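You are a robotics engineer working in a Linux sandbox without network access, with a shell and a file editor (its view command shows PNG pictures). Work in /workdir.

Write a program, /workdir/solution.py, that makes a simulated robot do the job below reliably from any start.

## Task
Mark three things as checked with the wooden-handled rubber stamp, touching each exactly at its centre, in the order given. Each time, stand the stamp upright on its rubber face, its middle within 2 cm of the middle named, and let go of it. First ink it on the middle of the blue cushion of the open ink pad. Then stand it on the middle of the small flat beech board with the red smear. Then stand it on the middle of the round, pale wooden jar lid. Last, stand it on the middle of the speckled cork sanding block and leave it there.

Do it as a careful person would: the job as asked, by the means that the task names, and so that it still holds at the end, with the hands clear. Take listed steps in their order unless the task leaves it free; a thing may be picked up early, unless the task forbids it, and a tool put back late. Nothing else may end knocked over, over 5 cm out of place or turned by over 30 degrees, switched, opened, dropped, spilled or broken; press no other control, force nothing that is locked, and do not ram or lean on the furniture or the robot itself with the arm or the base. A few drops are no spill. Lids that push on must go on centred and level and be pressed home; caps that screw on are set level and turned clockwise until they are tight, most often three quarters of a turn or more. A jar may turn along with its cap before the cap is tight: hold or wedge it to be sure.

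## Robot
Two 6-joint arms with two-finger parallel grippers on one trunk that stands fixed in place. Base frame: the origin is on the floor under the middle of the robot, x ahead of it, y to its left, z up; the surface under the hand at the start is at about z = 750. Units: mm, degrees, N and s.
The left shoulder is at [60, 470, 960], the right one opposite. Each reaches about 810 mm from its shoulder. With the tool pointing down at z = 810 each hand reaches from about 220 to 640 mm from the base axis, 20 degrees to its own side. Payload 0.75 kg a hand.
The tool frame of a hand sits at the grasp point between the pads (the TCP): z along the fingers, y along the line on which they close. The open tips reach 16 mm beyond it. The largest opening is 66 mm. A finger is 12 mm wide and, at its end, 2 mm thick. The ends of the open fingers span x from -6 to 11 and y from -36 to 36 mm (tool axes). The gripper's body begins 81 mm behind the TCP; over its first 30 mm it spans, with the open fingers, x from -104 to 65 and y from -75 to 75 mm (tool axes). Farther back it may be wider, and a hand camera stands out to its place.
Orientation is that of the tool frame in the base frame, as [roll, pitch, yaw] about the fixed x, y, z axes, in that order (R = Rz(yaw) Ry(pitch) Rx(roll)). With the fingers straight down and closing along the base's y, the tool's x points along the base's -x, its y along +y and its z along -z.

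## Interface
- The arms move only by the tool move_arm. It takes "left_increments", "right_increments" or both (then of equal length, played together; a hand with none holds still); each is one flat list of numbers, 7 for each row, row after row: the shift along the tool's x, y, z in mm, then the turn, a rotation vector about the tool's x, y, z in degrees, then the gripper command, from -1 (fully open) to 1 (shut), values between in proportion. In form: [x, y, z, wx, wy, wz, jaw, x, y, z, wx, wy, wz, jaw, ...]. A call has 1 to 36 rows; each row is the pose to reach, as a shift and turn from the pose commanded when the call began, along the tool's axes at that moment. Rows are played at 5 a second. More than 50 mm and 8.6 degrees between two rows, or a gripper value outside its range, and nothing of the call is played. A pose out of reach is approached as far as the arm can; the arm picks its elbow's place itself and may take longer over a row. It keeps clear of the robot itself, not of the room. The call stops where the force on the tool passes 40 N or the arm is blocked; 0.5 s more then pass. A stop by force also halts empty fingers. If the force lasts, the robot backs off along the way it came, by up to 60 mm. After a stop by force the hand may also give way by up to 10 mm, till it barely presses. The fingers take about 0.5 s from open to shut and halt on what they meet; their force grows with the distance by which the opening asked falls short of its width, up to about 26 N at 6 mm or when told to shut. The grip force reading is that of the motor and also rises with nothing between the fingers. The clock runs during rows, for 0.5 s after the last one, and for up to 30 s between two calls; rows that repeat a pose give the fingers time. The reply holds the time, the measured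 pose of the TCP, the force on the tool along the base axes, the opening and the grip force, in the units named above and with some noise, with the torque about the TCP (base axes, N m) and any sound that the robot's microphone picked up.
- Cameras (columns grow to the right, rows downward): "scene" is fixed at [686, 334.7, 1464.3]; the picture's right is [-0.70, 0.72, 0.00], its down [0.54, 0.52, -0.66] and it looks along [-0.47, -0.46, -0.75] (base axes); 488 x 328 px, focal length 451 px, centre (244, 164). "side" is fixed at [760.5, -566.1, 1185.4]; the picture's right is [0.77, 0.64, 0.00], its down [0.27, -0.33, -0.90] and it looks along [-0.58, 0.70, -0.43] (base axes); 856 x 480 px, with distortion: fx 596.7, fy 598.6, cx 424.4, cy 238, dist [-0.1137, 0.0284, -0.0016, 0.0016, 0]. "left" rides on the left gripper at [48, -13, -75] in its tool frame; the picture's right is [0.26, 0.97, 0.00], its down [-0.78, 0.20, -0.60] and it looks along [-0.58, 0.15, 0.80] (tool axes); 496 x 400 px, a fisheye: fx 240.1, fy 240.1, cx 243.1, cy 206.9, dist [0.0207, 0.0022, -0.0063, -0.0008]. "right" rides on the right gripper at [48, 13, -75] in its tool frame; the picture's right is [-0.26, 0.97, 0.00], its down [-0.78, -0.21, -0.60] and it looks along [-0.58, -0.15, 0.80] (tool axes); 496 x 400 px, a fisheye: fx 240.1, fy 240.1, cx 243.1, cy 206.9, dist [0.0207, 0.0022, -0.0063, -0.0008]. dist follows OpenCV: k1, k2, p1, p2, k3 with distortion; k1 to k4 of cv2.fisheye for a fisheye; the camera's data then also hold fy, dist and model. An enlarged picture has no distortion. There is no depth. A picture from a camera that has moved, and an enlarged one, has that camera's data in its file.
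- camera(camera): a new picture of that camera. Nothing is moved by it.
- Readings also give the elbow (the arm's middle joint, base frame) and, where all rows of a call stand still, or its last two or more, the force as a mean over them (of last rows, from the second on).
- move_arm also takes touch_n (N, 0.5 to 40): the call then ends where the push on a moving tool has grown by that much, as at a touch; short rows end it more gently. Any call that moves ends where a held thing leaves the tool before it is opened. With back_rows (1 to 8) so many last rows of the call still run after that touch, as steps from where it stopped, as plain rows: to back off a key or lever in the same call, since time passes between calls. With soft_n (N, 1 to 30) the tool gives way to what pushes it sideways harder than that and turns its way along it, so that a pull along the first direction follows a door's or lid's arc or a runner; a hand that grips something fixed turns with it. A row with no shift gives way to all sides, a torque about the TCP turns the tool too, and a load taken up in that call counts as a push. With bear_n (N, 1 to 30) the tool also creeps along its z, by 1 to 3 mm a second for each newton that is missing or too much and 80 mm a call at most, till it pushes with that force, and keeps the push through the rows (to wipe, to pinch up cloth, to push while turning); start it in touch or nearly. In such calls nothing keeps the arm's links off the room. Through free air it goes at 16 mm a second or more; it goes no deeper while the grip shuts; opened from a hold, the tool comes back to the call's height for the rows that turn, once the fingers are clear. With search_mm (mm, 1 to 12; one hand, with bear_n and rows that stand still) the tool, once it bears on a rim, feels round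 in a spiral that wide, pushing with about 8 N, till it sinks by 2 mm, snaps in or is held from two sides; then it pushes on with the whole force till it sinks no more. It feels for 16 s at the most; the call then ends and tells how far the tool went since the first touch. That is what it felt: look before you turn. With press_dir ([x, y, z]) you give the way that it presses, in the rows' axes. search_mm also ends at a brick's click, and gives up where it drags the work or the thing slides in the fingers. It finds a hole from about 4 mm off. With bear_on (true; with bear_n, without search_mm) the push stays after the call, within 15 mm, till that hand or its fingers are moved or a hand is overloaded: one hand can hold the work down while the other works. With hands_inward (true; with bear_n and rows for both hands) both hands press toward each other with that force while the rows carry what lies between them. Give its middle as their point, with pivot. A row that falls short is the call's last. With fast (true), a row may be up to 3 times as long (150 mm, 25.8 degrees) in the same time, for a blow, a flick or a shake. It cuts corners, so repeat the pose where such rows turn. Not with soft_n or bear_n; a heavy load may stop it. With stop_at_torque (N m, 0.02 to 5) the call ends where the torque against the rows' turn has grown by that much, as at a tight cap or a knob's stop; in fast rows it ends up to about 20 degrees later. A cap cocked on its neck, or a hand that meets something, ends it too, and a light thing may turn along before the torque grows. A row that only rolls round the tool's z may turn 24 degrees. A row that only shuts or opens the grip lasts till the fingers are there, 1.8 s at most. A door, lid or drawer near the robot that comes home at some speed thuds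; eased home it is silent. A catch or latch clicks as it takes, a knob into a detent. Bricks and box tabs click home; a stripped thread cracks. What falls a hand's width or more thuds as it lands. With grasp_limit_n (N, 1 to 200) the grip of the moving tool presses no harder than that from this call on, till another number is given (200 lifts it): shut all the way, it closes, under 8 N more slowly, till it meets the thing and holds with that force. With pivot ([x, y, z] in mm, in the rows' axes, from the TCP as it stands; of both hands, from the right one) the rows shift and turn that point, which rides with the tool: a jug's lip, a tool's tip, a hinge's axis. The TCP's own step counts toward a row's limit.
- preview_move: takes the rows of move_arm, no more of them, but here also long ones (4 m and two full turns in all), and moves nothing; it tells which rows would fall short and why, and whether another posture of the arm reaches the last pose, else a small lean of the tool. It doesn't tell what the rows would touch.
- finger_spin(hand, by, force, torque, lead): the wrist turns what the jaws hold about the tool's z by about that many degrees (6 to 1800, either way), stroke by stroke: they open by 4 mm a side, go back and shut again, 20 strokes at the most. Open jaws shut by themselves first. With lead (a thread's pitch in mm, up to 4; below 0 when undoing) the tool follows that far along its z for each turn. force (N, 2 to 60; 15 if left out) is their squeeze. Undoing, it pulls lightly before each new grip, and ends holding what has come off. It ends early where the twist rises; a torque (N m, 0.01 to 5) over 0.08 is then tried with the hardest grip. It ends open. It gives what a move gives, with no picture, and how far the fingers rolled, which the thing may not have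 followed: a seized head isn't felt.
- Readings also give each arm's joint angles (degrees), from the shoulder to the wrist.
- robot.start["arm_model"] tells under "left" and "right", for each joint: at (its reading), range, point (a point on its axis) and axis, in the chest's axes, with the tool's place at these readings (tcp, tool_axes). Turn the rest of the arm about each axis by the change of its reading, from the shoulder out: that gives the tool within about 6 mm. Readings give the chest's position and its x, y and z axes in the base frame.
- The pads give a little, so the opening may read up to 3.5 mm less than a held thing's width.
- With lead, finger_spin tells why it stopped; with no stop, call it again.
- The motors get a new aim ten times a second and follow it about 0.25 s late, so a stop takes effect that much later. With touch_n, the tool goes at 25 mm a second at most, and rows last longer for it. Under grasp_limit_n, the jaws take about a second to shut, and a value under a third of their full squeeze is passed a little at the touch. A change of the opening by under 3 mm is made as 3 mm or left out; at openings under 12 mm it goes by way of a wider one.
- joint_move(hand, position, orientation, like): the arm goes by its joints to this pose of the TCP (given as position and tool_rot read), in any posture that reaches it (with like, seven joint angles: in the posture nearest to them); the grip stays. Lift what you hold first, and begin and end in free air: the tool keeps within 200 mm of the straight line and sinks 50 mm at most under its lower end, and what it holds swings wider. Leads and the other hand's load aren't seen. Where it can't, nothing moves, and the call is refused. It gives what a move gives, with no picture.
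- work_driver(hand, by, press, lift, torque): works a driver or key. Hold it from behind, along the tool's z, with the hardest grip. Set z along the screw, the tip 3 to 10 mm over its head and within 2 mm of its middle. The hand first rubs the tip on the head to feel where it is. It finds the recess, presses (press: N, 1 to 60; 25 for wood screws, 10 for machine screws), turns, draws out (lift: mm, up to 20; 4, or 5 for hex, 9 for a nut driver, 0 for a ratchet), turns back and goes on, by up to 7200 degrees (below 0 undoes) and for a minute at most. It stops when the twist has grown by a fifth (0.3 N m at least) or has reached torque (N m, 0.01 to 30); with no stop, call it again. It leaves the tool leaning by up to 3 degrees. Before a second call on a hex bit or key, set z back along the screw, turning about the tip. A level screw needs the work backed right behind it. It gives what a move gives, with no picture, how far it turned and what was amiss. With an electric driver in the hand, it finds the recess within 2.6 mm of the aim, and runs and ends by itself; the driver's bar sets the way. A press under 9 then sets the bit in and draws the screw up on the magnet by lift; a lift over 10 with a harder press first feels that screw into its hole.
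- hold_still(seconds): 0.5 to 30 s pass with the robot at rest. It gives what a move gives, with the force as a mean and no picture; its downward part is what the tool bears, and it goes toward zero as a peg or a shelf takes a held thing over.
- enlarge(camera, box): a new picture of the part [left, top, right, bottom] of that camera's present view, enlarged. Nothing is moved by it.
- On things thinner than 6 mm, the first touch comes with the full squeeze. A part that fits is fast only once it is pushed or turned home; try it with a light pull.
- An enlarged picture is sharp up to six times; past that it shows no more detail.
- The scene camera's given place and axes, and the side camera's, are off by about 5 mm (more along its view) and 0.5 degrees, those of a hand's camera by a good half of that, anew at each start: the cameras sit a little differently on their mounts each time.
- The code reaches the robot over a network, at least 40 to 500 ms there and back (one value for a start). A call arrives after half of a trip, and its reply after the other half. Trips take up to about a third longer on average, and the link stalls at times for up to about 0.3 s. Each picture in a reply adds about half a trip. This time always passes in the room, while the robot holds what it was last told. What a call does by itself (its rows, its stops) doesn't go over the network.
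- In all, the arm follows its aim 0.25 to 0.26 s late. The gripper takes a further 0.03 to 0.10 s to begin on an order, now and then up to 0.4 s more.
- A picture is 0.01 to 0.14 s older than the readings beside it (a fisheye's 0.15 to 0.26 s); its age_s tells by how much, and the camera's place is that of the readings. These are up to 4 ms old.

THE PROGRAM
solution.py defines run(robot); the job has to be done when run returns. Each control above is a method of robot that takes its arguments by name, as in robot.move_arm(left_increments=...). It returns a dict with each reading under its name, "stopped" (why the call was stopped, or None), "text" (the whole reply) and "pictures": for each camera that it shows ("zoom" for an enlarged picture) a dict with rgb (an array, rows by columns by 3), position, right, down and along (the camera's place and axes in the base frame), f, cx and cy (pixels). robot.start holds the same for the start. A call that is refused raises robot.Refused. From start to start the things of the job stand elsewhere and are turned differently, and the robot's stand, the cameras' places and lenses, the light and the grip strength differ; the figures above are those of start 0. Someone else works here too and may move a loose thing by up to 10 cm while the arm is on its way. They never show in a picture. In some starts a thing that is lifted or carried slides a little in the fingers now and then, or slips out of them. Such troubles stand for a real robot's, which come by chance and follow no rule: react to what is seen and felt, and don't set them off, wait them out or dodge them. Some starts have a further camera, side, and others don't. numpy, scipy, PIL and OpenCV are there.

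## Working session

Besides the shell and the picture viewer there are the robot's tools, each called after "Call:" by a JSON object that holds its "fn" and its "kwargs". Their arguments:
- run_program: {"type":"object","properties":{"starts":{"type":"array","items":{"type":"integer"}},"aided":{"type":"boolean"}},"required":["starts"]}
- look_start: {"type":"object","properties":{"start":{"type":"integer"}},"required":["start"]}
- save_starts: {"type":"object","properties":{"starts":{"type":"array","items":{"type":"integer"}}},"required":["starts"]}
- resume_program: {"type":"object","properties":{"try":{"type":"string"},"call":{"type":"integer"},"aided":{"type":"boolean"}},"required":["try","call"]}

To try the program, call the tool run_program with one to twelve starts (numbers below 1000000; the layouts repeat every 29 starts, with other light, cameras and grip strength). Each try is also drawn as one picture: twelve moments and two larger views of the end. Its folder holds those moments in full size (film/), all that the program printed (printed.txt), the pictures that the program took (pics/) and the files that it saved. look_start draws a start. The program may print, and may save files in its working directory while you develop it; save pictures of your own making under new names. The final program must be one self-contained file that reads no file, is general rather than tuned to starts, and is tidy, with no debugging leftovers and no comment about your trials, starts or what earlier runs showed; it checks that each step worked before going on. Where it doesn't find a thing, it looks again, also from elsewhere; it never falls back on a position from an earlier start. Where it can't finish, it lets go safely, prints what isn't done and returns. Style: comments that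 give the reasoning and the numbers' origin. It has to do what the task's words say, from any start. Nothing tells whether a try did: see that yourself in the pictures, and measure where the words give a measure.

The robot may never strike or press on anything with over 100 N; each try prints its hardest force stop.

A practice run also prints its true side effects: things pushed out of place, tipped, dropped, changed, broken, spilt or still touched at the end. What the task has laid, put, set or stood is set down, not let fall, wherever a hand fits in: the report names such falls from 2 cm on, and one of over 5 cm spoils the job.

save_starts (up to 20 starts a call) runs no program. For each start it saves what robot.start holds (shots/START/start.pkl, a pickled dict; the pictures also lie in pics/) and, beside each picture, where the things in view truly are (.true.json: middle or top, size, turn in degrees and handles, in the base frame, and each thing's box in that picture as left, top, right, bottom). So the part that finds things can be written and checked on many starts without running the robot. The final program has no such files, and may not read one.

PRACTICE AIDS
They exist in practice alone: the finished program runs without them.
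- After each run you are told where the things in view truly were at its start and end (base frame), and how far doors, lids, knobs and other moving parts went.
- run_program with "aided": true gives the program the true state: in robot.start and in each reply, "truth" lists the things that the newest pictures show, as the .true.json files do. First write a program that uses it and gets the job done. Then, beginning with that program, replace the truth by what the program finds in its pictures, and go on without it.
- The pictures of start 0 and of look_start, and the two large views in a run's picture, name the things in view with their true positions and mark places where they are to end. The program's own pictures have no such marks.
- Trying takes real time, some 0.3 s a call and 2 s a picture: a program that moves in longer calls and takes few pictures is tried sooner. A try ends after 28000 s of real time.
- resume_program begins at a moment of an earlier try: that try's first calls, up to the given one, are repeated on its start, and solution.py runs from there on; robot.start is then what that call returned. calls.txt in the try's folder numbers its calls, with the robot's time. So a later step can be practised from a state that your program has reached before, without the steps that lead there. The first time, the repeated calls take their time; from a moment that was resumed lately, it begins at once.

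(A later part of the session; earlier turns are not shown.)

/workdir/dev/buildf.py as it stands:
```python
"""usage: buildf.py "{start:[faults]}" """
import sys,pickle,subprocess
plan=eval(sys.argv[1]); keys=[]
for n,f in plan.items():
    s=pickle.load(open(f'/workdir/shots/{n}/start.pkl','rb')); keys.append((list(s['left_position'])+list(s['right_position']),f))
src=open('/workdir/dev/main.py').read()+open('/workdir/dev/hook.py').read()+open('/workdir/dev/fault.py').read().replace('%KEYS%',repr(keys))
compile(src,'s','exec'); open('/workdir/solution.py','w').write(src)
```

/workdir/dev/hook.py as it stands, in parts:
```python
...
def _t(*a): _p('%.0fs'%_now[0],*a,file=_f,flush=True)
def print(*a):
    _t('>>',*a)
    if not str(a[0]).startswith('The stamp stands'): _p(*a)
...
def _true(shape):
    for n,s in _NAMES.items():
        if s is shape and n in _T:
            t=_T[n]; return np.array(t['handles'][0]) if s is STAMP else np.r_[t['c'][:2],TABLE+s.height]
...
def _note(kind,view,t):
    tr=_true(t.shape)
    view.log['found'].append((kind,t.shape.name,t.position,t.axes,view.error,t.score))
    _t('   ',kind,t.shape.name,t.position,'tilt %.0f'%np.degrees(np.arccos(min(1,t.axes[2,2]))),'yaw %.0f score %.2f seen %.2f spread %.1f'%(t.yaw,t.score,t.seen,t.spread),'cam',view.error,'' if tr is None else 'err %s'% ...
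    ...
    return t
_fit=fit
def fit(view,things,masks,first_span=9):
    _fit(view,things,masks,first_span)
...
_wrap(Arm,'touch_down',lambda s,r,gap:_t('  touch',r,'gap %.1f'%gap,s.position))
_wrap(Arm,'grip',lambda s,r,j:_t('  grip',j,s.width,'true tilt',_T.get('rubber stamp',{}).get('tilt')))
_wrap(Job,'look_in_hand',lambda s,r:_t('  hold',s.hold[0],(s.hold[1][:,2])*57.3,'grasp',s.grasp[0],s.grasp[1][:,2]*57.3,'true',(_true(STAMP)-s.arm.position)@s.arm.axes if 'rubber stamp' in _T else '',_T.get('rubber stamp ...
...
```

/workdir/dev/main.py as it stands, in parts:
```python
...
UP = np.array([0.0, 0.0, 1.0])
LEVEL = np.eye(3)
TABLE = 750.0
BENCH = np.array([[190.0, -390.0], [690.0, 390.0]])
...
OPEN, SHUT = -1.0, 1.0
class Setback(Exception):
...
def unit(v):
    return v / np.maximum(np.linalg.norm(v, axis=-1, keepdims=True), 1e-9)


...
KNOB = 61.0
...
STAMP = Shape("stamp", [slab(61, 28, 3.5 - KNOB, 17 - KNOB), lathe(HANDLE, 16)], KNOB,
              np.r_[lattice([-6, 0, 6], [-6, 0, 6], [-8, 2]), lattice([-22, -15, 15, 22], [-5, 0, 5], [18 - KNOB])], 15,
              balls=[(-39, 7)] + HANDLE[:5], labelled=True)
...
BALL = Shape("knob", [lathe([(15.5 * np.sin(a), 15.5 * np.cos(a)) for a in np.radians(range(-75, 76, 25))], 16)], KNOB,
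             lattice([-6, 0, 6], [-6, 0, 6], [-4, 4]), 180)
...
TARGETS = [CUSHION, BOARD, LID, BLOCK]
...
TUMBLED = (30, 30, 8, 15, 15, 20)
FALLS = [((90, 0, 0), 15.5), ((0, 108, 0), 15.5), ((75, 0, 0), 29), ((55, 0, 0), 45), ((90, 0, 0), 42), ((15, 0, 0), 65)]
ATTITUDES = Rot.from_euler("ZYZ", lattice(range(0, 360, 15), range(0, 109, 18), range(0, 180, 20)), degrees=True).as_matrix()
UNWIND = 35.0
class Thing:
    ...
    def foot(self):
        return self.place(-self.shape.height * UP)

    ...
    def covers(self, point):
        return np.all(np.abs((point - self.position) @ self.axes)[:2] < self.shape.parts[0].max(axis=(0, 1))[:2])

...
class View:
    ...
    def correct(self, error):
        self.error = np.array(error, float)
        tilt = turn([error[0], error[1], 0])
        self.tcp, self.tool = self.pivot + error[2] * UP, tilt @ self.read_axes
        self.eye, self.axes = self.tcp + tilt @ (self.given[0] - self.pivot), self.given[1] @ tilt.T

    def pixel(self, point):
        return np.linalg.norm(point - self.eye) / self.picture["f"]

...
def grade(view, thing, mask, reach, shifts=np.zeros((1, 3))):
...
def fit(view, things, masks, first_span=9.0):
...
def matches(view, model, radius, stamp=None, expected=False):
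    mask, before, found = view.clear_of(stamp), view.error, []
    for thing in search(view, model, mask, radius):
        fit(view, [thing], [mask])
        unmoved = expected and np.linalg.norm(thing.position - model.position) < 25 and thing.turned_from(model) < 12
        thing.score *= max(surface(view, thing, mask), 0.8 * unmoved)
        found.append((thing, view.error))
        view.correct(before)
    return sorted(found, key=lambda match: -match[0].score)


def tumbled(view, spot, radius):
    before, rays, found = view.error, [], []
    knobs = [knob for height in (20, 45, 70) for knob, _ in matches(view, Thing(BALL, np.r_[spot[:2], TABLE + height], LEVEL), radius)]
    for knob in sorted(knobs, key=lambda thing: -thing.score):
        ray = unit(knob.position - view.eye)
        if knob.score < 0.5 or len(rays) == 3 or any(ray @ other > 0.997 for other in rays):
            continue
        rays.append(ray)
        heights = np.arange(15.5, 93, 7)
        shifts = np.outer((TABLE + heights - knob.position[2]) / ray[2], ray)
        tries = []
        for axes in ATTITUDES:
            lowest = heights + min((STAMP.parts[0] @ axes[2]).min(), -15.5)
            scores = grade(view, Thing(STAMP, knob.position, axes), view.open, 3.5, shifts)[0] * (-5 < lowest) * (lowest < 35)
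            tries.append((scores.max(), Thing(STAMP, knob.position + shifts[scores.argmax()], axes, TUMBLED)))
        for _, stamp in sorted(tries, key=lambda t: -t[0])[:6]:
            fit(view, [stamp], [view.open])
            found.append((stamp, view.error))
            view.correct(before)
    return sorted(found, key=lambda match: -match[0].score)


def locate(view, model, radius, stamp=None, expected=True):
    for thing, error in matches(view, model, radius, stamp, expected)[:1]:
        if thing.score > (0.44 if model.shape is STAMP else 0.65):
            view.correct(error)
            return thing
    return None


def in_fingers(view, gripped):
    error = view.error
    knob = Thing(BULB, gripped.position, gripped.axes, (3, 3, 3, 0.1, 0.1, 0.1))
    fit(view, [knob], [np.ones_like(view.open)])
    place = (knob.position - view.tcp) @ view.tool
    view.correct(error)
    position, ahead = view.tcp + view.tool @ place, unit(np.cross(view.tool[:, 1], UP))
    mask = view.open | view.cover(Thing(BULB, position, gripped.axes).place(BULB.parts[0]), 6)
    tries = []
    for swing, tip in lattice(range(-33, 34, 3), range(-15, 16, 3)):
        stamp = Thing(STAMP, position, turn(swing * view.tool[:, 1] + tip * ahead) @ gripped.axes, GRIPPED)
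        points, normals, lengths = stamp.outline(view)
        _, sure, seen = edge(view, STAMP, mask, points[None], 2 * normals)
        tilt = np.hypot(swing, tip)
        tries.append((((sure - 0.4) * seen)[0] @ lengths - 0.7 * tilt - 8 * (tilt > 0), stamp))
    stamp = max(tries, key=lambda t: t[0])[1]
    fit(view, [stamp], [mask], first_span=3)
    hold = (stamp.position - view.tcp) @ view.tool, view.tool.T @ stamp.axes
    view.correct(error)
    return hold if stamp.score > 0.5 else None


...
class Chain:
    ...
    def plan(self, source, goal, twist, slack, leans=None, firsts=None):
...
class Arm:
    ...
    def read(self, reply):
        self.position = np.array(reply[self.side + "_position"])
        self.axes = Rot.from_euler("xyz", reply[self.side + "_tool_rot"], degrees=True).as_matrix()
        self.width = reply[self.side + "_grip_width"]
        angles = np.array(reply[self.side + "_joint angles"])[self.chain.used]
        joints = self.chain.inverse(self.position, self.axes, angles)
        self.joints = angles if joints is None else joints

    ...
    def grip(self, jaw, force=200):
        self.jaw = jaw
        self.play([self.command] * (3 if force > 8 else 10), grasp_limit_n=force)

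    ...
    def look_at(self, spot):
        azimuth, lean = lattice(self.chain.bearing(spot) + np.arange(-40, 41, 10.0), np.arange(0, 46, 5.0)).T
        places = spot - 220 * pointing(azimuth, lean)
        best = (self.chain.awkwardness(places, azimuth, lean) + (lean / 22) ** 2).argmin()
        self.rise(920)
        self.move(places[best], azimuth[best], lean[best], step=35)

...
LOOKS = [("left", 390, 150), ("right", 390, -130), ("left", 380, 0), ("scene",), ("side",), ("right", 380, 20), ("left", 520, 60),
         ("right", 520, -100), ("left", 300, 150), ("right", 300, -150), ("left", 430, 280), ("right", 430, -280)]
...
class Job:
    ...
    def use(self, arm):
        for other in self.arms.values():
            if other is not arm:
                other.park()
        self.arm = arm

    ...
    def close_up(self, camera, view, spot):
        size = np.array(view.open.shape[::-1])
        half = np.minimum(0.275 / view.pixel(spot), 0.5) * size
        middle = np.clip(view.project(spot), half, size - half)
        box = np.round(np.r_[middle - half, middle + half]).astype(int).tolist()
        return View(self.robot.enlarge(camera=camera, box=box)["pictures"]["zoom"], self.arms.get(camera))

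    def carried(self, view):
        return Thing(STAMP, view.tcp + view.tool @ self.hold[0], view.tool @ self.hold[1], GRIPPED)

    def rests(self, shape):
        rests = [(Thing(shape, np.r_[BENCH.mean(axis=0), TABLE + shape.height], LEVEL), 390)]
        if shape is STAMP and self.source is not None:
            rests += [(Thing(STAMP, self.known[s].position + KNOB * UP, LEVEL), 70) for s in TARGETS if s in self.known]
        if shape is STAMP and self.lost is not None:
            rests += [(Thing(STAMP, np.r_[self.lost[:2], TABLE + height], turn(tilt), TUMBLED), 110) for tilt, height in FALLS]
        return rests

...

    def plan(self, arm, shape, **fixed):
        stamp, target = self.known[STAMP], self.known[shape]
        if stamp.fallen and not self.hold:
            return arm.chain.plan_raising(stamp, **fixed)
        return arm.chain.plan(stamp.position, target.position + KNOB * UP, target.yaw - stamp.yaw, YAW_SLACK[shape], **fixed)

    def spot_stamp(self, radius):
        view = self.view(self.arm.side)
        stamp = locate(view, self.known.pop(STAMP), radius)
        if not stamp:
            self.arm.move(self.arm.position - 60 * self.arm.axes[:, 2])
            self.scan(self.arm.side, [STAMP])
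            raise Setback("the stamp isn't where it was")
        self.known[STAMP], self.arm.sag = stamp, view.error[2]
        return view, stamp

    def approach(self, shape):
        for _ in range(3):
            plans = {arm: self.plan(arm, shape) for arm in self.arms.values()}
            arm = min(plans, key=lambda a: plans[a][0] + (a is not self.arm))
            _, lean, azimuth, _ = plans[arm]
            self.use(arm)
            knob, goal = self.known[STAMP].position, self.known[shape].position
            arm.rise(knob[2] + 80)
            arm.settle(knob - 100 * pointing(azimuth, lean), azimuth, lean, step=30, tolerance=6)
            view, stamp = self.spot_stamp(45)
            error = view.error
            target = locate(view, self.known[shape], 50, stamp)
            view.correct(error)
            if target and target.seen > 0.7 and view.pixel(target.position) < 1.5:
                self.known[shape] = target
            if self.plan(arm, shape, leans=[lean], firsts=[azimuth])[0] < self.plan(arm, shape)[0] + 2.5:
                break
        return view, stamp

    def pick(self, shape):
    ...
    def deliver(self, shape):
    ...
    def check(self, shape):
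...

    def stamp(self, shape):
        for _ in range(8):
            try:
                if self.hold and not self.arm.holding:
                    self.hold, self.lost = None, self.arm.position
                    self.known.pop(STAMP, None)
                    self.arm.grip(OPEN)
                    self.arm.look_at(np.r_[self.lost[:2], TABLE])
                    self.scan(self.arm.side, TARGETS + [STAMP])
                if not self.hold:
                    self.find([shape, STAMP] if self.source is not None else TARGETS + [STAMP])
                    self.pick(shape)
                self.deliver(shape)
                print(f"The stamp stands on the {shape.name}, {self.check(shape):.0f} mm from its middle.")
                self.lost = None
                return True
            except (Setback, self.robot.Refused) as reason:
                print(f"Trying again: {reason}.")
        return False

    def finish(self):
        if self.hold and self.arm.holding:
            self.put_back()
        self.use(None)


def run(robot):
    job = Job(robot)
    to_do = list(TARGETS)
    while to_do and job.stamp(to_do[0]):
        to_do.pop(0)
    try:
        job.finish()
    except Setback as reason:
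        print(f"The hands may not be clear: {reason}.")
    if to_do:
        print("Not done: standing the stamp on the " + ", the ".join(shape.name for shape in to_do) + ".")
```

View /workdir/runs/013_start944/film.png

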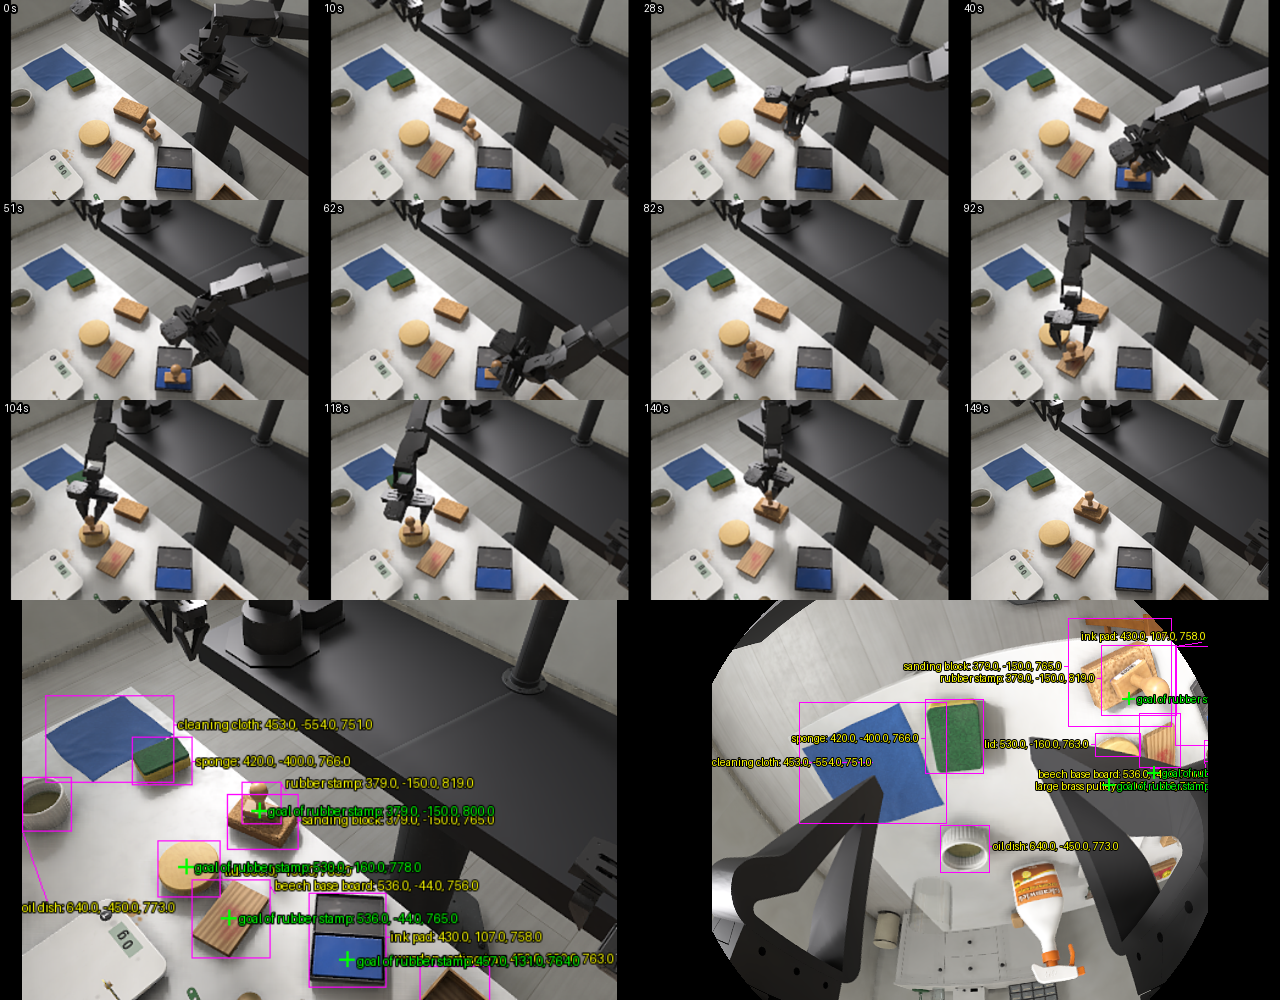

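```bash
cd /workdir && cp dev/main.py dev/main_v3.py && python3 - <<'E'
s=open('dev/main.py').read()
def rep(a,b,count=1):
    global s
    assert s.count(a)>=1,a
    s=s.replace(a,b,count)
def between(a,b,new):
    global s
    i=s.index(a); j=s.index(b,i)
    s=s[:i]+new+s[j:]
between("FALLS = [","ATTITUDES =","")
between("def tumbled(","def locate(",'''def knobs(view, spot, radius):
    found = [knob for height in (20, 45, 70)
             for knob, _ in matches(view, Thing(BALL, np.r_[spot[:2], TABLE + height], LEVEL), radius)]
    best = []
    for knob in sorted(found, key=lambda thing: -thing.score):
        ray = unit(knob.position - view.eye)
        if knob.score > 0.5 and all(ray @ unit(other.position - view.eye) < 0.997 for other in best):
            best.append(knob)
    return best[:3]


def locate_tumbled(view, spot, radius):
    before, found = view.error, []
    heights = np.arange(15.5, 93, 7)
    for knob in knobs(view, spot, radius):
        ray = unit(knob.position - view.eye)
        shifts = np.outer((TABLE + heights - knob.position[2]) / ray[2], ray)
        tries = []
        for axes in ATTITUDES:
            lowest = heights + min((STAMP.parts[0] @ axes[2]).min(), -15.5)
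            scores, _ = grade(view, Thing(STAMP, knob.position, axes), view.open, 3.5, shifts)
            scores = scores * (-5 < lowest) * (lowest < 35)
            tries.append((scores.max(), Thing(STAMP, knob.position + shifts[scores.argmax()], axes, TUMBLED)))
        for _, stamp in sorted(tries, key=lambda t: -t[0])[:6]:
            fit(view, [stamp], [view.open])
            found.append((stamp, view.error))
            view.correct(before)
    return accept(view, found, 0.72)


def accept(view, found, least):
    thing, error = max(found, key=lambda match: match[0].score, default=(None, None))
    if thing is None or thing.score < least:
        return None
    view.correct(error)
    return thing


''')
between("def locate(","def in_fingers(",'''def locate(view, model, radius, stamp=None, expected=True):
    return accept(view, matches(view, model, radius, stamp, expected), 0.44 if model.shape is STAMP else 0.65)


''')
rep('''        view.correct(before)
    return sorted(found, key=lambda match: -match[0].score)
''','''        view.correct(before)
    return found
''')
between("    def rests(self","    def plan(self, arm, shape",'''    def spot_standing(self, camera, view, shape):
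        def blocker(picture):
            return self.carried(picture) if self.hold and camera == self.arm.side else None

        rests = [(np.r_[BENCH.mean(axis=0), TABLE + shape.height], 390)]
        targets = [self.known[s] for s in TARGETS if s in self.known and shape is STAMP]
        if self.source is not None:
            rests += [(target.position + KNOB * UP, 70) for target in targets]
        hints = [thing for middle, radius in rests for thing, _ in matches(view, Thing(shape, middle, LEVEL), radius, blocker(view))
                 if thing.score > (0.4 if shape is STAMP else 0.6)
                 and (camera in self.fixed or view.pixel(thing.position) < 1.9)
                 and not any(target.covers(thing.foot) and thing.foot[2] < target.position[2] - 5 for target in targets)]
        best, least = None, 0.55 if shape is STAMP else 0.75
        for hint in sorted(hints, key=lambda thing: -thing.score)[:3]:
            close = self.close_up(camera, view, hint.position)
            thing = locate(close, hint, 30, blocker(close), expected=False)
            if thing and thing.score * min(1, thing.seen / 0.7) > least:
                best, least = thing, thing.score * min(1, thing.seen / 0.7)
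                if least > 0.8:
                    break
        return best

    def spot_dropped(self, camera, view):
        for knob in knobs(view, self.lost, 170):
            stamp = locate_tumbled(self.close_up(camera, view, knob.position), knob.position, 30)
            if stamp:
                return stamp
        return None

    def scan(self, camera, shapes):
        view = self.view(camera)
        for shape in shapes:
            dropped = shape is STAMP and self.lost is not None
            thing = self.spot_dropped(camera, view) if dropped else self.spot_standing(camera, view, shape)
            if thing:
                self.known[shape] = thing

    def find(self, shapes):
        for camera, *spot in LOOKS:
            missing = [shape for shape in shapes if shape not in self.known]
            if missing and spot:
                self.use(self.arms[camera])
                self.arm.look_at(np.r_[spot, TABLE])
                self.scan(camera, missing)
            elif missing and camera in self.fixed:
                self.use(None)
                self.scan(camera, missing)

''')
between("    def spot_stamp(self","        if not stamp:",'''    def spot_stamp(self, radius, any_way_up=False):
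        view, last = self.view(self.arm.side), self.known.pop(STAMP)
        stamp = any_way_up and locate_tumbled(view, last.position, radius) or locate(view, last, radius)
''')
rep("view, stamp = self.spot_stamp(45)","view, stamp = self.spot_stamp(45, any_way_up=self.lost is not None)")
between("    def stamp(self, shape):","    def finish(",'''    def stamp(self, shape):
        for _ in range(8):
            try:
                if self.hold and not self.arm.holding:
                    self.hold, self.lost = None, self.arm.position
                    self.known.pop(STAMP, None)
                    self.arm.grip(OPEN)
                    self.arm.look_at(np.r_[self.lost[:2], TABLE])
                    self.scan(self.arm.side, TARGETS + [STAMP])
                if not self.hold:
                    self.find([shape, STAMP] if self.source is not None else TARGETS + [STAMP])
                    if STAMP not in self.known and self.lost is not None:
                        self.lost = None
                        raise Setback("the stamp isn't near where it was lost")
                    missing = [s.name for s in (shape, STAMP) if s not in self.known]
                    if missing:
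                        print(f"Can't find the {' or the '.join(missing)} from anywhere.")
                        return False
                    self.pick(shape)
                self.deliver(shape)
                print(f"The stamp stands on the {shape.name}, {self.check(shape):.0f} mm from its middle.")
                self.lost = None
                return True
            except (Setback, self.robot.Refused) as reason:
                print(f"Trying again: {reason}.")
        return False

''')
rep("    except Setback as reason:\n        print(f\"The hands","    except (Setback, robot.Refused) as reason:\n        print(f\"The hands")
open('dev/main.py','w').write(s)
h=open('dev/hook.py').read()
if '_lt=' not in h:
    h=h.replace("_fit=fit\n","""_lt=locate_tumbled
def locate_tumbled(view,spot,radius):
    t=_lt(view,spot,radius)
    if t: _note('tumbled',view,t)
    else: _t('    NOT FOUND tumbled',spot,'true',_true(STAMP))
    return t
_fit=fit
""")
    h=h.replace("lambda s,r,j:_t('  grip'","lambda s,r,j,*a:_t('  grip'")
    open('dev/hook.py','w').write(h)
E
python3 dev/buildf.py "{0:[('drop',1,0.5,0.0,0)],2:[('drop',2,0.5,0.0,0)],7:[('drop',1,0.4,0.0,0)],9:[('drop',3,0.5,0.0,0)],11:[('drop',2,0.3,0.0,0)],14:[('drop',0,0.5,0.0,0)]}"; grep -h FAULT runs/01[78]*/printed.txt
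```

```text
FAULT ('drop', 0, 0.3, 0.0, 0)
FAULT ('drop', 2, 0.3, 0.0, 0)
FAULT ('drop', 2, 0.15, 0.0, 0)
FAULT ('drop', 3, 0.3, 0.0, 0)
FAULT ('drop', 1, 0.3, 0.0, 0)
FAULT ('drop', 2, 0.7, 0.0, 0)
FAULT ('drop', 3, 0.15, 0.0, 0)
FAULT ('drop', 0, 0.5, 0.0, 0)
FAULT ('drop', 0, 0.3, 0.0, 0)
FAULT ('drop', 2, 0.3, 0.0, 0)
FAULT ('drop', 1, 0.3, 0.0, 0)
FAULT ('drop', 0, 0.5, 0.0, 0)
```

```bash
cd /workdir && for d in runs/01[78]*; do echo $d $(grep -h FAULT $d/printed.txt); done; python3 dev/buildf.py "{0:[('drop',0,0.3,0.0,0)],2:[('drop',2,0.3,0.0,0)],7:[('drop',1,0.3,0.0,0)],9:[('drop',0,0.5,0.0,0)],11:[('drop',3,0.3,0.0,0)],14:[('drop',2,0.5,0.0,0)]}"
```

```text
runs/017_start0 FAULT ('drop', 0, 0.3, 0.0, 0)
runs/017_start2 FAULT ('drop', 2, 0.3, 0.0, 0)
runs/017_start5 FAULT ('drop', 2, 0.15, 0.0, 0) FAULT ('drop', 3, 0.3, 0.0, 0)
runs/017_start7 FAULT ('drop', 1, 0.3, 0.0, 0)
runs/017_start8 FAULT ('drop', 2, 0.7, 0.0, 0) FAULT ('drop', 3, 0.15, 0.0, 0)
runs/017_start9 FAULT ('drop', 0, 0.5, 0.0, 0)
runs/018_start0 FAULT ('drop', 0, 0.3, 0.0, 0)
runs/018_start2 FAULT ('drop', 2, 0.3, 0.0, 0)
runs/018_start7 FAULT ('drop', 1, 0.3, 0.0, 0)
runs/018_start9 FAULT ('drop', 0, 0.5, 0.0, 0)
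```

Call:
{"fn": "run_program", "kwargs": {"starts": [0,2,7,9,11,14], "aided": true}}

```text
start 0: the program ran to its end; ended at 136 s after 96 calls; force stops 0; side effects: none; picture: runs/019_start0/film.png
truly, at the start (base frame, mm): rubber stamp middle [396.0, -32.0, 789.0], turned -90.0 degrees; ink pad top [390.0, 80.0, 764.0], turned 82.0 degrees; beech base board middle [511.0, 16.0, 756.0], turned -138.0 degrees; lid middle [480.0, -110.0, 763.0], turned -90.0 degrees; sanding block middle [315.0, -116.0, 765.0], turned -66.0 degrees; ink pad middle [354.0, 85.0, 758.0], turned 82.0 degrees; sponge middle [370.0, -350.0, 766.0]; kitchen scale tare button middle [624.0, -125.0, 769.0], slid to -0.0 (shut 0.0, open 2.0); large brass pulley middle [510.0, 190.0, 756.0], turned -82.0 degrees; large brass pulley middle [555.0, 130.0, 756.0], turned -104.0 degrees; long steel bolt middle [482.0, 260.0, 753.0], turned 50.0 degrees; windmill sails middle [679.0, 180.0, 959.0], turned to -0.0 degrees (shut 0.0, open 360.0); spray bottle trigger middle [740.0, -233.0, 975.0], turned to -0.0 degrees (shut 0.0, open 20.0); green five-hole strip middle [605.0, 80.0, 750.0], turned -102.0 degrees; oil dish middle [590.0, -400.0, 773.0], turned -90.0 degrees; spray bottle middle [740.0, -270.0, 885.0], turned -90.0 degrees
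truly, at the end (base frame, mm): rubber stamp middle [348.0, -9.0, 789.0], turned -20.0 degrees; ink pad top [391.0, 86.0, 764.0], turned 86.0 degrees; beech base board middle [511.0, 16.0, 756.0], turned -138.0 degrees; lid middle [480.0, -110.0, 763.0], turned -90.0 degrees; sanding block middle [315.0, -116.0, 765.0], turned -66.0 degrees; sponge middle [370.0, -350.0, 766.0]; long steel bolt middle [338.0, 455.0, 757.0], turned -70.0 degrees; wooden sorting tray middle [400.0, 430.0, 763.0], turned -90.0 degrees; cleaning cloth middle [403.0, -504.0, 751.0], its own corners [[304.0, -411.0, 751.0], [308.0, -598.0, 751.0], [496.0, -595.0, 751.0], [492.0, -408.0, 751.0]], 100% lying open; green five-hole strip middle [424.0, 519.0, 754.0], turned -82.0 degrees; red five-hole strip middle [452.0, 520.0, 754.0], turned -96.0 degrees; long steel bolt middle [482.0, 260.0, 753.0], turned 50.0 degrees; pick-up magnet middle [550.0, 490.0, 764.0], turned -90.0 degrees; oil dish middle [590.0, -400.0, 773.0], turned -90.0 degrees; large brass pulley middle [510.0, 190.0, 756.0], turned -82.0 degrees; green triangular bracket middle [455.0, 618.0, 756.0], turned -55.0 degrees
truly, parts that move: kitchen scale tare button slides from 0 (shut) to 2 (open) mm: -0 at the start, -0 to -0 on the way, -0 at the end; windmill sails turns from 0 (shut) to 360 (open) degrees: -0 at the start, -0 to -0 on the way, -0 at the end; spray bottle trigger turns from 0 (shut) to 20 (open) degrees: -0 at the start, -0 to -0 on the way, -0 at the end; winding key turns from 0 (shut) to 360 (open) degrees: 0 at the start, 0 to 0 on the way, 0 at the end
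FAULT ('drop', 0, 0.3, 0.0, 0)
TRUTH MOVED ink pad [390.  80. 764.] [391.  86. 764.]
Trying again: injected drop.
Trying again: the right arm can't reach [393.  84. 866.].
Trying again: the right arm can't reach [379.  74. 851.].
Trying again: the right arm can't reach [382.  73. 853.].
Trying again: the right arm can't reach [383.  74. 850.].
Trying again: the right arm can't reach [378.  70. 851.].
Trying again: the right arm can't reach [380.  73. 851.].
Trying again: the right arm can't reach [379.  71. 850.].
Not done: standing the stamp on the blue cushion, the beech board, the jar lid, the cork block.
seen/true lag [0.5 2.3 1.3 0.8 1.1 0.8]

start 2: the program ran to its end; ended at 256 s after 162 calls; force stops 0; side effects: none; picture: runs/019_start2/film.png
truly, at the start (base frame, mm): rubber stamp middle [417.0, 9.0, 789.0], turned -90.0 degrees; ink pad top [353.0, 203.0, 764.0], turned -94.0 degrees; beech base board middle [526.0, 5.0, 756.0], turned -168.0 degrees; lid middle [530.0, -110.0, 763.0], turned -90.0 degrees; sanding block middle [372.0, -136.0, 765.0], turned 3.0 degrees; ink pad middle [389.0, 201.0, 758.0], turned -94.0 degrees; long steel bolt middle [532.0, 260.0, 753.0], turned 50.0 degrees; sponge middle [420.0, -350.0, 766.0]; large brass pulley middle [560.0, 190.0, 756.0], turned -82.0 degrees; large brass pulley middle [605.0, 130.0, 756.0], turned -104.0 degrees; wooden sorting tray middle [450.0, 430.0, 763.0], turned -90.0 degrees; windmill sails middle [729.0, 180.0, 959.0], turned to -0.0 degrees (shut 0.0, open 360.0); long steel bolt middle [388.0, 455.0, 757.0], turned -70.0 degrees; green five-hole strip middle [655.0, 80.0, 750.0], turned -102.0 degrees; kitchen scale tare button middle [674.0, -125.0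, 769.0], slid to -0.0 (shut 0.0, open 2.0); cleaning cloth middle [453.0, -504.0, 751.0], its own corners [[354.0, -411.0, 751.0], [358.0, -598.0, 751.0], [546.0, -595.0, 751.0], [542.0, -408.0, 751.0]], 100% lying open
truly, at the end (base frame, mm): rubber stamp middle [371.0, -138.0, 819.0], turned 163.0 degrees; ink pad top [353.0, 203.0, 764.0], turned -94.0 degrees; beech base board middle [526.0, 7.0, 756.0], turned -168.0 degrees; lid middle [529.0, -113.0, 763.0], turned -89.0 degrees; sanding block middle [372.0, -136.0, 765.0], turned 3.0 degrees; sponge middle [420.0, -350.0, 766.0]; long steel bolt middle [388.0, 455.0, 757.0], turned -70.0 degrees; wooden sorting tray middle [450.0, 430.0, 763.0], turned -90.0 degrees; cleaning cloth middle [453.0, -504.0, 751.0], its own corners [[354.0, -411.0, 751.0], [358.0, -598.0, 751.0], [546.0, -595.0, 751.0], [542.0, -408.0, 751.0]], 100% lying open; ink pad middle [389.0, 201.0, 758.0], turned -94.0 degrees; green five-hole strip middle [474.0, 519.0, 754.0], turned -82.0 degrees; red five-hole strip middle [502.0, 520.0, 754.0], turned -96.0 degrees; long steel bolt middle [532.0, 260.0, 753.0], turned 50.0 degrees; pick-up magnet middle [600.0, 490.0, 764.0], turned -90.0 degrees; large brass pulley middle [560.0, 190.0, 756.0], turned -82.0 degrees; oil dish middle [640.0, -400.0, 773.0], turned -90.0 degrees
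truly, parts that move: windmill sails turns from 0 (shut) to 360 (open) degrees: -0 at the start, -0 to -0 on the way, -0 at the end; kitchen scale tare button slides from 0 (shut) to 2 (open) mm: -0 at the start, -0 to -0 on the way, -0 at the end; winding key turns from 0 (shut) to 360 (open) degrees: 0 at the start, 0 to 0 on the way, 0 at the end; spray bottle trigger turns from 0 (shut) to 20 (open) degrees: -0 at the start, -0 to -0 on the way, -0 at the end
FAULT ('drop', 2, 0.3, 0.0, 0)
TRUTH MOVED lid [ 530. -110.  763.] [ 529. -113.  763.]
Trying again: injected drop.
Trying again: the stamp isn't in the fingers.
seen/true 7/9 1/3 8/6 2/2 lag [0.4 2.9 1.3 0.8 1.3 0.8]

start 7: the program ran to its end; ended at 228 s after 187 calls; force stops 1, the hardest at 42 N; side effects: none; picture: runs/019_start7/film.png
truly, at the start (base frame, mm): rubber stamp middle [332.0, -15.0, 789.0], turned -90.0 degrees; ink pad top [321.0, 152.0, 764.0], turned 86.0 degrees; beech base board middle [425.0, 25.0, 756.0], turned -103.0 degrees; lid middle [430.0, -110.0, 763.0], turned -90.0 degrees; sanding block middle [280.0, -153.0, 765.0], turned 145.0 degrees; ink pad middle [285.0, 155.0, 758.0], turned 86.0 degrees; large brass pulley middle [460.0, 190.0, 756.0], turned -82.0 degrees; long steel bolt middle [432.0, 260.0, 753.0], turned 50.0 degrees; sponge middle [320.0, -350.0, 766.0]; spray bottle trigger middle [690.0, -233.0, 975.0], turned to -0.0 degrees (shut 0.0, open 20.0); large brass pulley middle [505.0, 130.0, 756.0], turned -104.0 degrees; windmill sails middle [629.0, 180.0, 959.0], turned to -0.0 degrees (shut 0.0, open 360.0); kitchen scale tare button middle [574.0, -125.0, 769.0], slid to -0.0 (shut 0.0, open 2.0); oil dish middle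 [540.0, -400.0, 773.0], turned -90.0 degrees; green five-hole strip middle [555.0, 80.0, 750.0], turned -102.0 degrees; spray bottle middle [690.0, -270.0, 885.0], turned -90.0 degrees
truly, at the end (base frame, mm): rubber stamp middle [282.0, -151.0, 819.0], turned -49.0 degrees; ink pad top [320.0, 152.0, 764.0], turned 85.0 degrees; beech base board middle [415.0, 26.0, 756.0], turned -110.0 degrees; lid middle [430.0, -110.0, 763.0], turned -90.0 degrees; sanding block middle [280.0, -153.0, 765.0], turned 145.0 degrees; sponge middle [320.0, -350.0, 766.0]; wooden sorting tray middle [350.0, 430.0, 763.0], turned -90.0 degrees; long steel bolt middle [288.0, 455.0, 757.0], turned -70.0 degrees; cleaning cloth middle [353.0, -504.0, 751.0], its own corners [[254.0, -410.0, 751.0], [258.0, -598.0, 751.0], [446.0, -595.0, 751.0], [442.0, -408.0, 751.0]], 100% lying open; green five-hole strip middle [374.0, 519.0, 754.0], turned -82.0 degrees; red five-hole strip middle [402.0, 520.0, 754.0], turned -96.0 degrees; long steel bolt middle [432.0, 260.0, 753.0], turned 50.0 degrees; square brass nut middle [292.0, 545.0, 755.0], turned -80.0 degrees; pick-up magnet middle [500.0, 490.0, 764.0], turned -90.0 degrees; oil dish middle [540.0, -400.0, 773.0], turned -90.0 degrees; large brass pulley middle [460.0, 190.0, 756.0], turned -82.0 degrees
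truly, parts that move: spray bottle trigger turns from 0 (shut) to 20 (open) degrees: -0 at the start, -0 to -0 on the way, -0 at the end; windmill sails turns from 0 (shut) to 360 (open) degrees: -0 at the start, -0 to -0 on the way, -0 at the end; kitchen scale tare button slides from 0 (shut) to 2 (open) mm: -0 at the start, -0 to -0 on the way, -0 at the end; winding key turns from 0 (shut) to 360 (open) degrees: 0 at the start, 0 to 0 on the way, 0 at the end; brake lever turns from 0 (shut) to 30 (open) degrees: -0 at the start, -0 to -0 on the way, -0 at the end; hoist lead screw turns from 0 (shut) to 360 (open) degrees: -0 at the start, -0 to -0 on the way, -0 at the end
FAULT ('drop', 1, 0.3, 0.0, 0)
Trying again: injected drop.
Trying again: the left arm was stopped: stopped in row 2 (left hand): the force on the tool passed its limit at 42 N (the readings are from after the stop); the commanded pose is now the measured one.
TRUTH MOVED beech base board [425.  25. 756.] [415.  25. 756.]
seen/true 3/4 5/3 4/5 2/3 lag [1.3 4.  2.4 2.  1.2 1.7]

start 9: the program ran to its end; ended at 206 s after 151 calls; force stops 0; side effects: none; picture: runs/019_start9/film.png
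truly, at the start (base frame, mm): rubber stamp middle [321.0, 13.0, 789.0], turned -90.0 degrees; ink pad top [373.0, 209.0, 764.0], turned 116.0 degrees; beech base board middle [437.0, 40.0, 756.0], turned -92.0 degrees; lid middle [480.0, -110.0, 763.0], turned -90.0 degrees; sanding block middle [358.0, -116.0, 765.0], turned 70.0 degrees; ink pad middle [341.0, 193.0, 758.0], turned 116.0 degrees; sponge middle [370.0, -350.0, 766.0]; long steel bolt middle [482.0, 260.0, 753.0], turned 50.0 degrees; large brass pulley middle [510.0, 190.0, 756.0], turned -82.0 degrees; large brass pulley middle [555.0, 130.0, 756.0], turned -104.0 degrees; windmill sails middle [679.0, 180.0, 959.0], turned to -0.0 degrees (shut 0.0, open 360.0); kitchen scale tare button middle [624.0, -125.0, 769.0], slid to -0.0 (shut 0.0, open 2.0); wooden sorting tray middle [400.0, 430.0, 763.0], turned -90.0 degrees; green five-hole strip middle [605.0, 80.0, 750.0], turned -102.0 degrees; long steel bolt middle [338.0, 455.0, 757.0], turned -70.0 degrees; spray bottle trigger middle [740.0, -233.0, 975.0], turned to -0.0 degrees (shut 0.0, open 20.0)
truly, at the end (base frame, mm): rubber stamp middle [363.0, -114.0, 819.0], turned -103.0 degrees; ink pad top [374.0, 212.0, 764.0], turned 117.0 degrees; beech base board middle [437.0, 40.0, 756.0], turned -92.0 degrees; lid middle [480.0, -110.0, 763.0], turned -90.0 degrees; sanding block middle [358.0, -116.0, 765.0], turned 70.0 degrees; sponge middle [370.0, -350.0, 766.0]; wooden sorting tray middle [400.0, 430.0, 763.0], turned -90.0 degrees; long steel bolt middle [338.0, 455.0, 757.0], turned -70.0 degrees; cleaning cloth middle [403.0, -504.0, 751.0], its own corners [[304.0, -411.0, 751.0], [308.0, -598.0, 751.0], [496.0,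 -595.0, 751.0], [492.0, -408.0, 751.0]], 100% lying open; green five-hole strip middle [424.0, 519.0, 754.0], turned -82.0 degrees; ink pad middle [342.0, 195.0, 758.0], turned 117.0 degrees; red five-hole strip middle [452.0, 520.0, 754.0], turned -96.0 degrees; long steel bolt middle [482.0, 260.0, 753.0], turned 50.0 degrees; pick-up magnet middle [550.0, 490.0, 764.0], turned -90.0 degrees; oil dish middle [590.0, -400.0, 773.0], turned -90.0 degrees; large brass pulley middle [510.0, 190.0, 756.0], turned -82.0 degrees
truly, parts that move: windmill sails turns from 0 (shut) to 360 (open) degrees: -0 at the start, -0 to -0 on the way, -0 at the end; kitchen scale tare button slides from 0 (shut) to 2 (open) mm: -0 at the start, -0 to -0 on the way, -0 at the end; spray bottle trigger turns from 0 (shut) to 20 (open) degrees: -0 at the start, -0 to -0 on the way, -0 at the end; winding key turns from 0 (shut) to 360 (open) degrees: 0 at the start, 0 to 0 on the way, 0 at the end
FAULT ('drop', 0, 0.5, 0.0, 0)
Trying again: injected drop.
seen/true 5/4 4/4 5/8 4/5 lag [0.5 2.2 1.2 0.9 0.7 1.1]

start 11: the program ran to its end; ended at 161 s after 140 calls; force stops 0; side effects: none; picture: runs/019_start11/film.png
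truly, at the start (base frame, mm): rubber stamp middle [378.0, -20.0, 789.0], turned -90.0 degrees; ink pad top [387.0, 70.0, 764.0], turned 2.0 degrees; beech base board middle [525.0, -15.0, 756.0], turned 178.0 degrees; lid middle [480.0, -160.0, 763.0], turned -90.0 degrees; sanding block middle [327.0, -130.0, 765.0], turned 32.0 degrees; ink pad middle [385.0, 106.0, 758.0], turned 2.0 degrees; sponge middle [370.0, -400.0, 766.0]; large brass pulley middle [510.0, 140.0, 756.0], turned -82.0 degrees; kitchen scale tare button middle [624.0, -175.0, 769.0], slid to -0.0 (shut 0.0, open 2.0); windmill sails middle [679.0, 130.0, 959.0], turned to -0.0 degrees (shut 0.0, open 360.0); large brass pulley middle [555.0, 80.0, 756.0], turned -104.0 degrees; wooden sorting tray middle [400.0, 380.0, 763.0], turned -90.0 degrees; spray bottle trigger middle [740.0, -283.0, 975.0], turned to -0.0 degrees (shut 0.0, open 20.0)
truly, at the end (base frame, mm): rubber stamp middle [326.0, -130.0, 819.0], turned 18.0 degrees; ink pad top [387.0, 70.0, 764.0], turned 2.0 degrees; beech base board middle [525.0, -15.0, 756.0], turned 178.0 degrees; lid middle [479.0, -160.0, 763.0], turned -90.0 degrees; sanding block middle [327.0, -130.0, 765.0], turned 32.0 degrees; sponge middle [370.0, -400.0, 766.0]; long steel bolt middle [338.0, 405.0, 757.0], turned -70.0 degrees; wooden sorting tray middle [400.0, 380.0, 763.0], turned -90.0 degrees; green five-hole strip middle [424.0, 469.0, 754.0], turned -82.0 degrees; cleaning cloth middle [403.0, -554.0, 751.0], its own corners [[304.0, -461.0, 751.0], [308.0, -648.0, 751.0], [496.0, -645.0, 751.0], [492.0, -458.0, 751.0]], 100% lying open; pick-up magnet middle [550.0, 440.0, 764.0], turned -90.0 degrees; green triangular bracket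 middle [455.0, 568.0, 756.0], turned -55.0 degrees; oil dish middle [590.0, -450.0, 773.0], turned -90.0 degrees; ink pad middle [385.0, 106.0, 758.0], turned 2.0 degrees; large brass pulley middle [510.0, 140.0, 756.0], turned -82.0 degrees; red seven-hole strip middle [585.0, 555.0, 750.0], turned -32.0 degrees
truly, parts that move: kitchen scale tare button slides from 0 (shut) to 2 (open) mm: -0 at the start, -0 to -0 on the way, -0 at the end; windmill sails turns from 0 (shut) to 360 (open) degrees: -0 at the start, -0 to -0 on the way, -0 at the end; spray bottle trigger turns from 0 (shut) to 20 (open) degrees: -0 at the start, -0 to -0 on the way, -0 at the end; brake lever turns from 0 (shut) to 30 (open) degrees: -0 at the start, -0 to -0 on the way, -0 at the end; winding key turns from 0 (shut) to 360 (open) degrees: 0 at the start, 0 to 0 on the way, 0 at the end
FAULT ('drop', 3, 0.3, 0.0, 0)
Trying again: injected drop.
seen/true 7/5 2/2 2/3 2/1 lag [0.7 2.4 1.  1.2 1.  1.4]

start 14: the program ran to its end; ended at 165 s after 138 calls; force stops 0; side effects: none; picture: runs/019_start14/film.png
truly, at the start (base frame, mm): rubber stamp middle [321.0, 0.0, 789.0], turned -90.0 degrees; ink pad top [404.0, 116.0, 764.0], turned 91.0 degrees; beech base board middle [444.0, -10.0, 756.0], turned 14.0 degrees; lid middle [480.0, -160.0, 763.0], turned -90.0 degrees; sanding block middle [333.0, -164.0, 765.0], turned 99.0 degrees; ink pad middle [368.0, 116.0, 758.0], turned 91.0 degrees; large brass pulley middle [510.0, 140.0, 756.0], turned -82.0 degrees; long steel bolt middle [482.0, 210.0, 753.0], turned 50.0 degrees; large brass pulley middle [555.0, 80.0, 756.0], turned -104.0 degrees; windmill sails middle [679.0, 130.0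, 959.0], turned to -0.0 degrees (shut 0.0, open 360.0); green five-hole strip middle [605.0, 30.0, 750.0], turned -102.0 degrees; sponge middle [370.0, -400.0, 766.0]; wooden sorting tray middle [400.0, 380.0, 763.0], turned -90.0 degrees; kitchen scale tare button middle [624.0, -175.0, 769.0], slid to -0.0 (shut 0.0, open 2.0); spray bottle trigger middle [740.0, -283.0, 975.0], turned to -0.0 degrees (shut 0.0, open 20.0); winding key middle [720.0, 67.0, 802.0], turned to 0.0 degrees (shut 0.0, open 360.0)
truly, at the end (base frame, mm): rubber stamp middle [334.0, -161.0, 819.0], turned -86.0 degrees; ink pad top [404.0, 116.0, 764.0], turned 91.0 degrees; beech base board middle [444.0, -9.0, 756.0], turned 14.0 degrees; lid middle [480.0, -160.0, 763.0], turned -90.0 degrees; sanding block middle [333.0, -164.0, 765.0], turned 99.0 degrees; sponge middle [370.0, -400.0, 766.0]; wooden sorting tray middle [400.0, 380.0, 763.0], turned -90.0 degrees; green five-hole strip middle [424.0, 469.0, 754.0], turned -82.0 degrees; red five-hole strip middle [452.0, 470.0, 754.0], turned -96.0 degrees; cleaning cloth middle [403.0, -554.0, 751.0], its own corners [[304.0, -460.0, 751.0], [308.0, -648.0, 751.0], [496.0, -645.0, 751.0], [492.0, -457.0, 751.0]], 100% lying open; pick-up magnet middle [550.0, 440.0, 764.0], turned -90.0 degrees; long steel bolt middle [482.0, 210.0, 753.0], turned 50.0 degrees; green triangular bracket middle [455.0, 568.0, 756.0], turned -55.0 degrees; oil dish middle [590.0, -450.0, 773.0], turned -90.0 degrees; ink pad middle [368.0, 116.0, 758.0], turned 91.0 degrees; large brass pulley middle [510.0, 140.0, 756.0], turned -82.0 degrees
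truly, parts that move: windmill sails turns from 0 (shut) to 360 (open) degrees: -0 at the start, -0 to -0 on the way, -0 at the end; kitchen scale tare button slides from 0 (shut) to 2 (open) mm: -0 at the start, -0 to -0 on the way, -0 at the end; spray bottle trigger turns from 0 (shut) to 20 (open) degrees: -0 at the start, -0 to -0 on the way, -0 at the end; winding key turns from 0 (shut) to 360 (open) degrees: 0 at the start, 0 to 0 on the way, 0 at the end; brake lever turns from 0 (shut) to 30 (open) degrees: -0 at the start, -0 to -0 on the way, -0 at the end
FAULT ('drop', 2, 0.5, 0.0, 0)
Trying again: injected drop.
seen/true 5/5 7/7 8/7 2/3 lag [0.4 2.4 1.  0.8 0.9 0.9]
```

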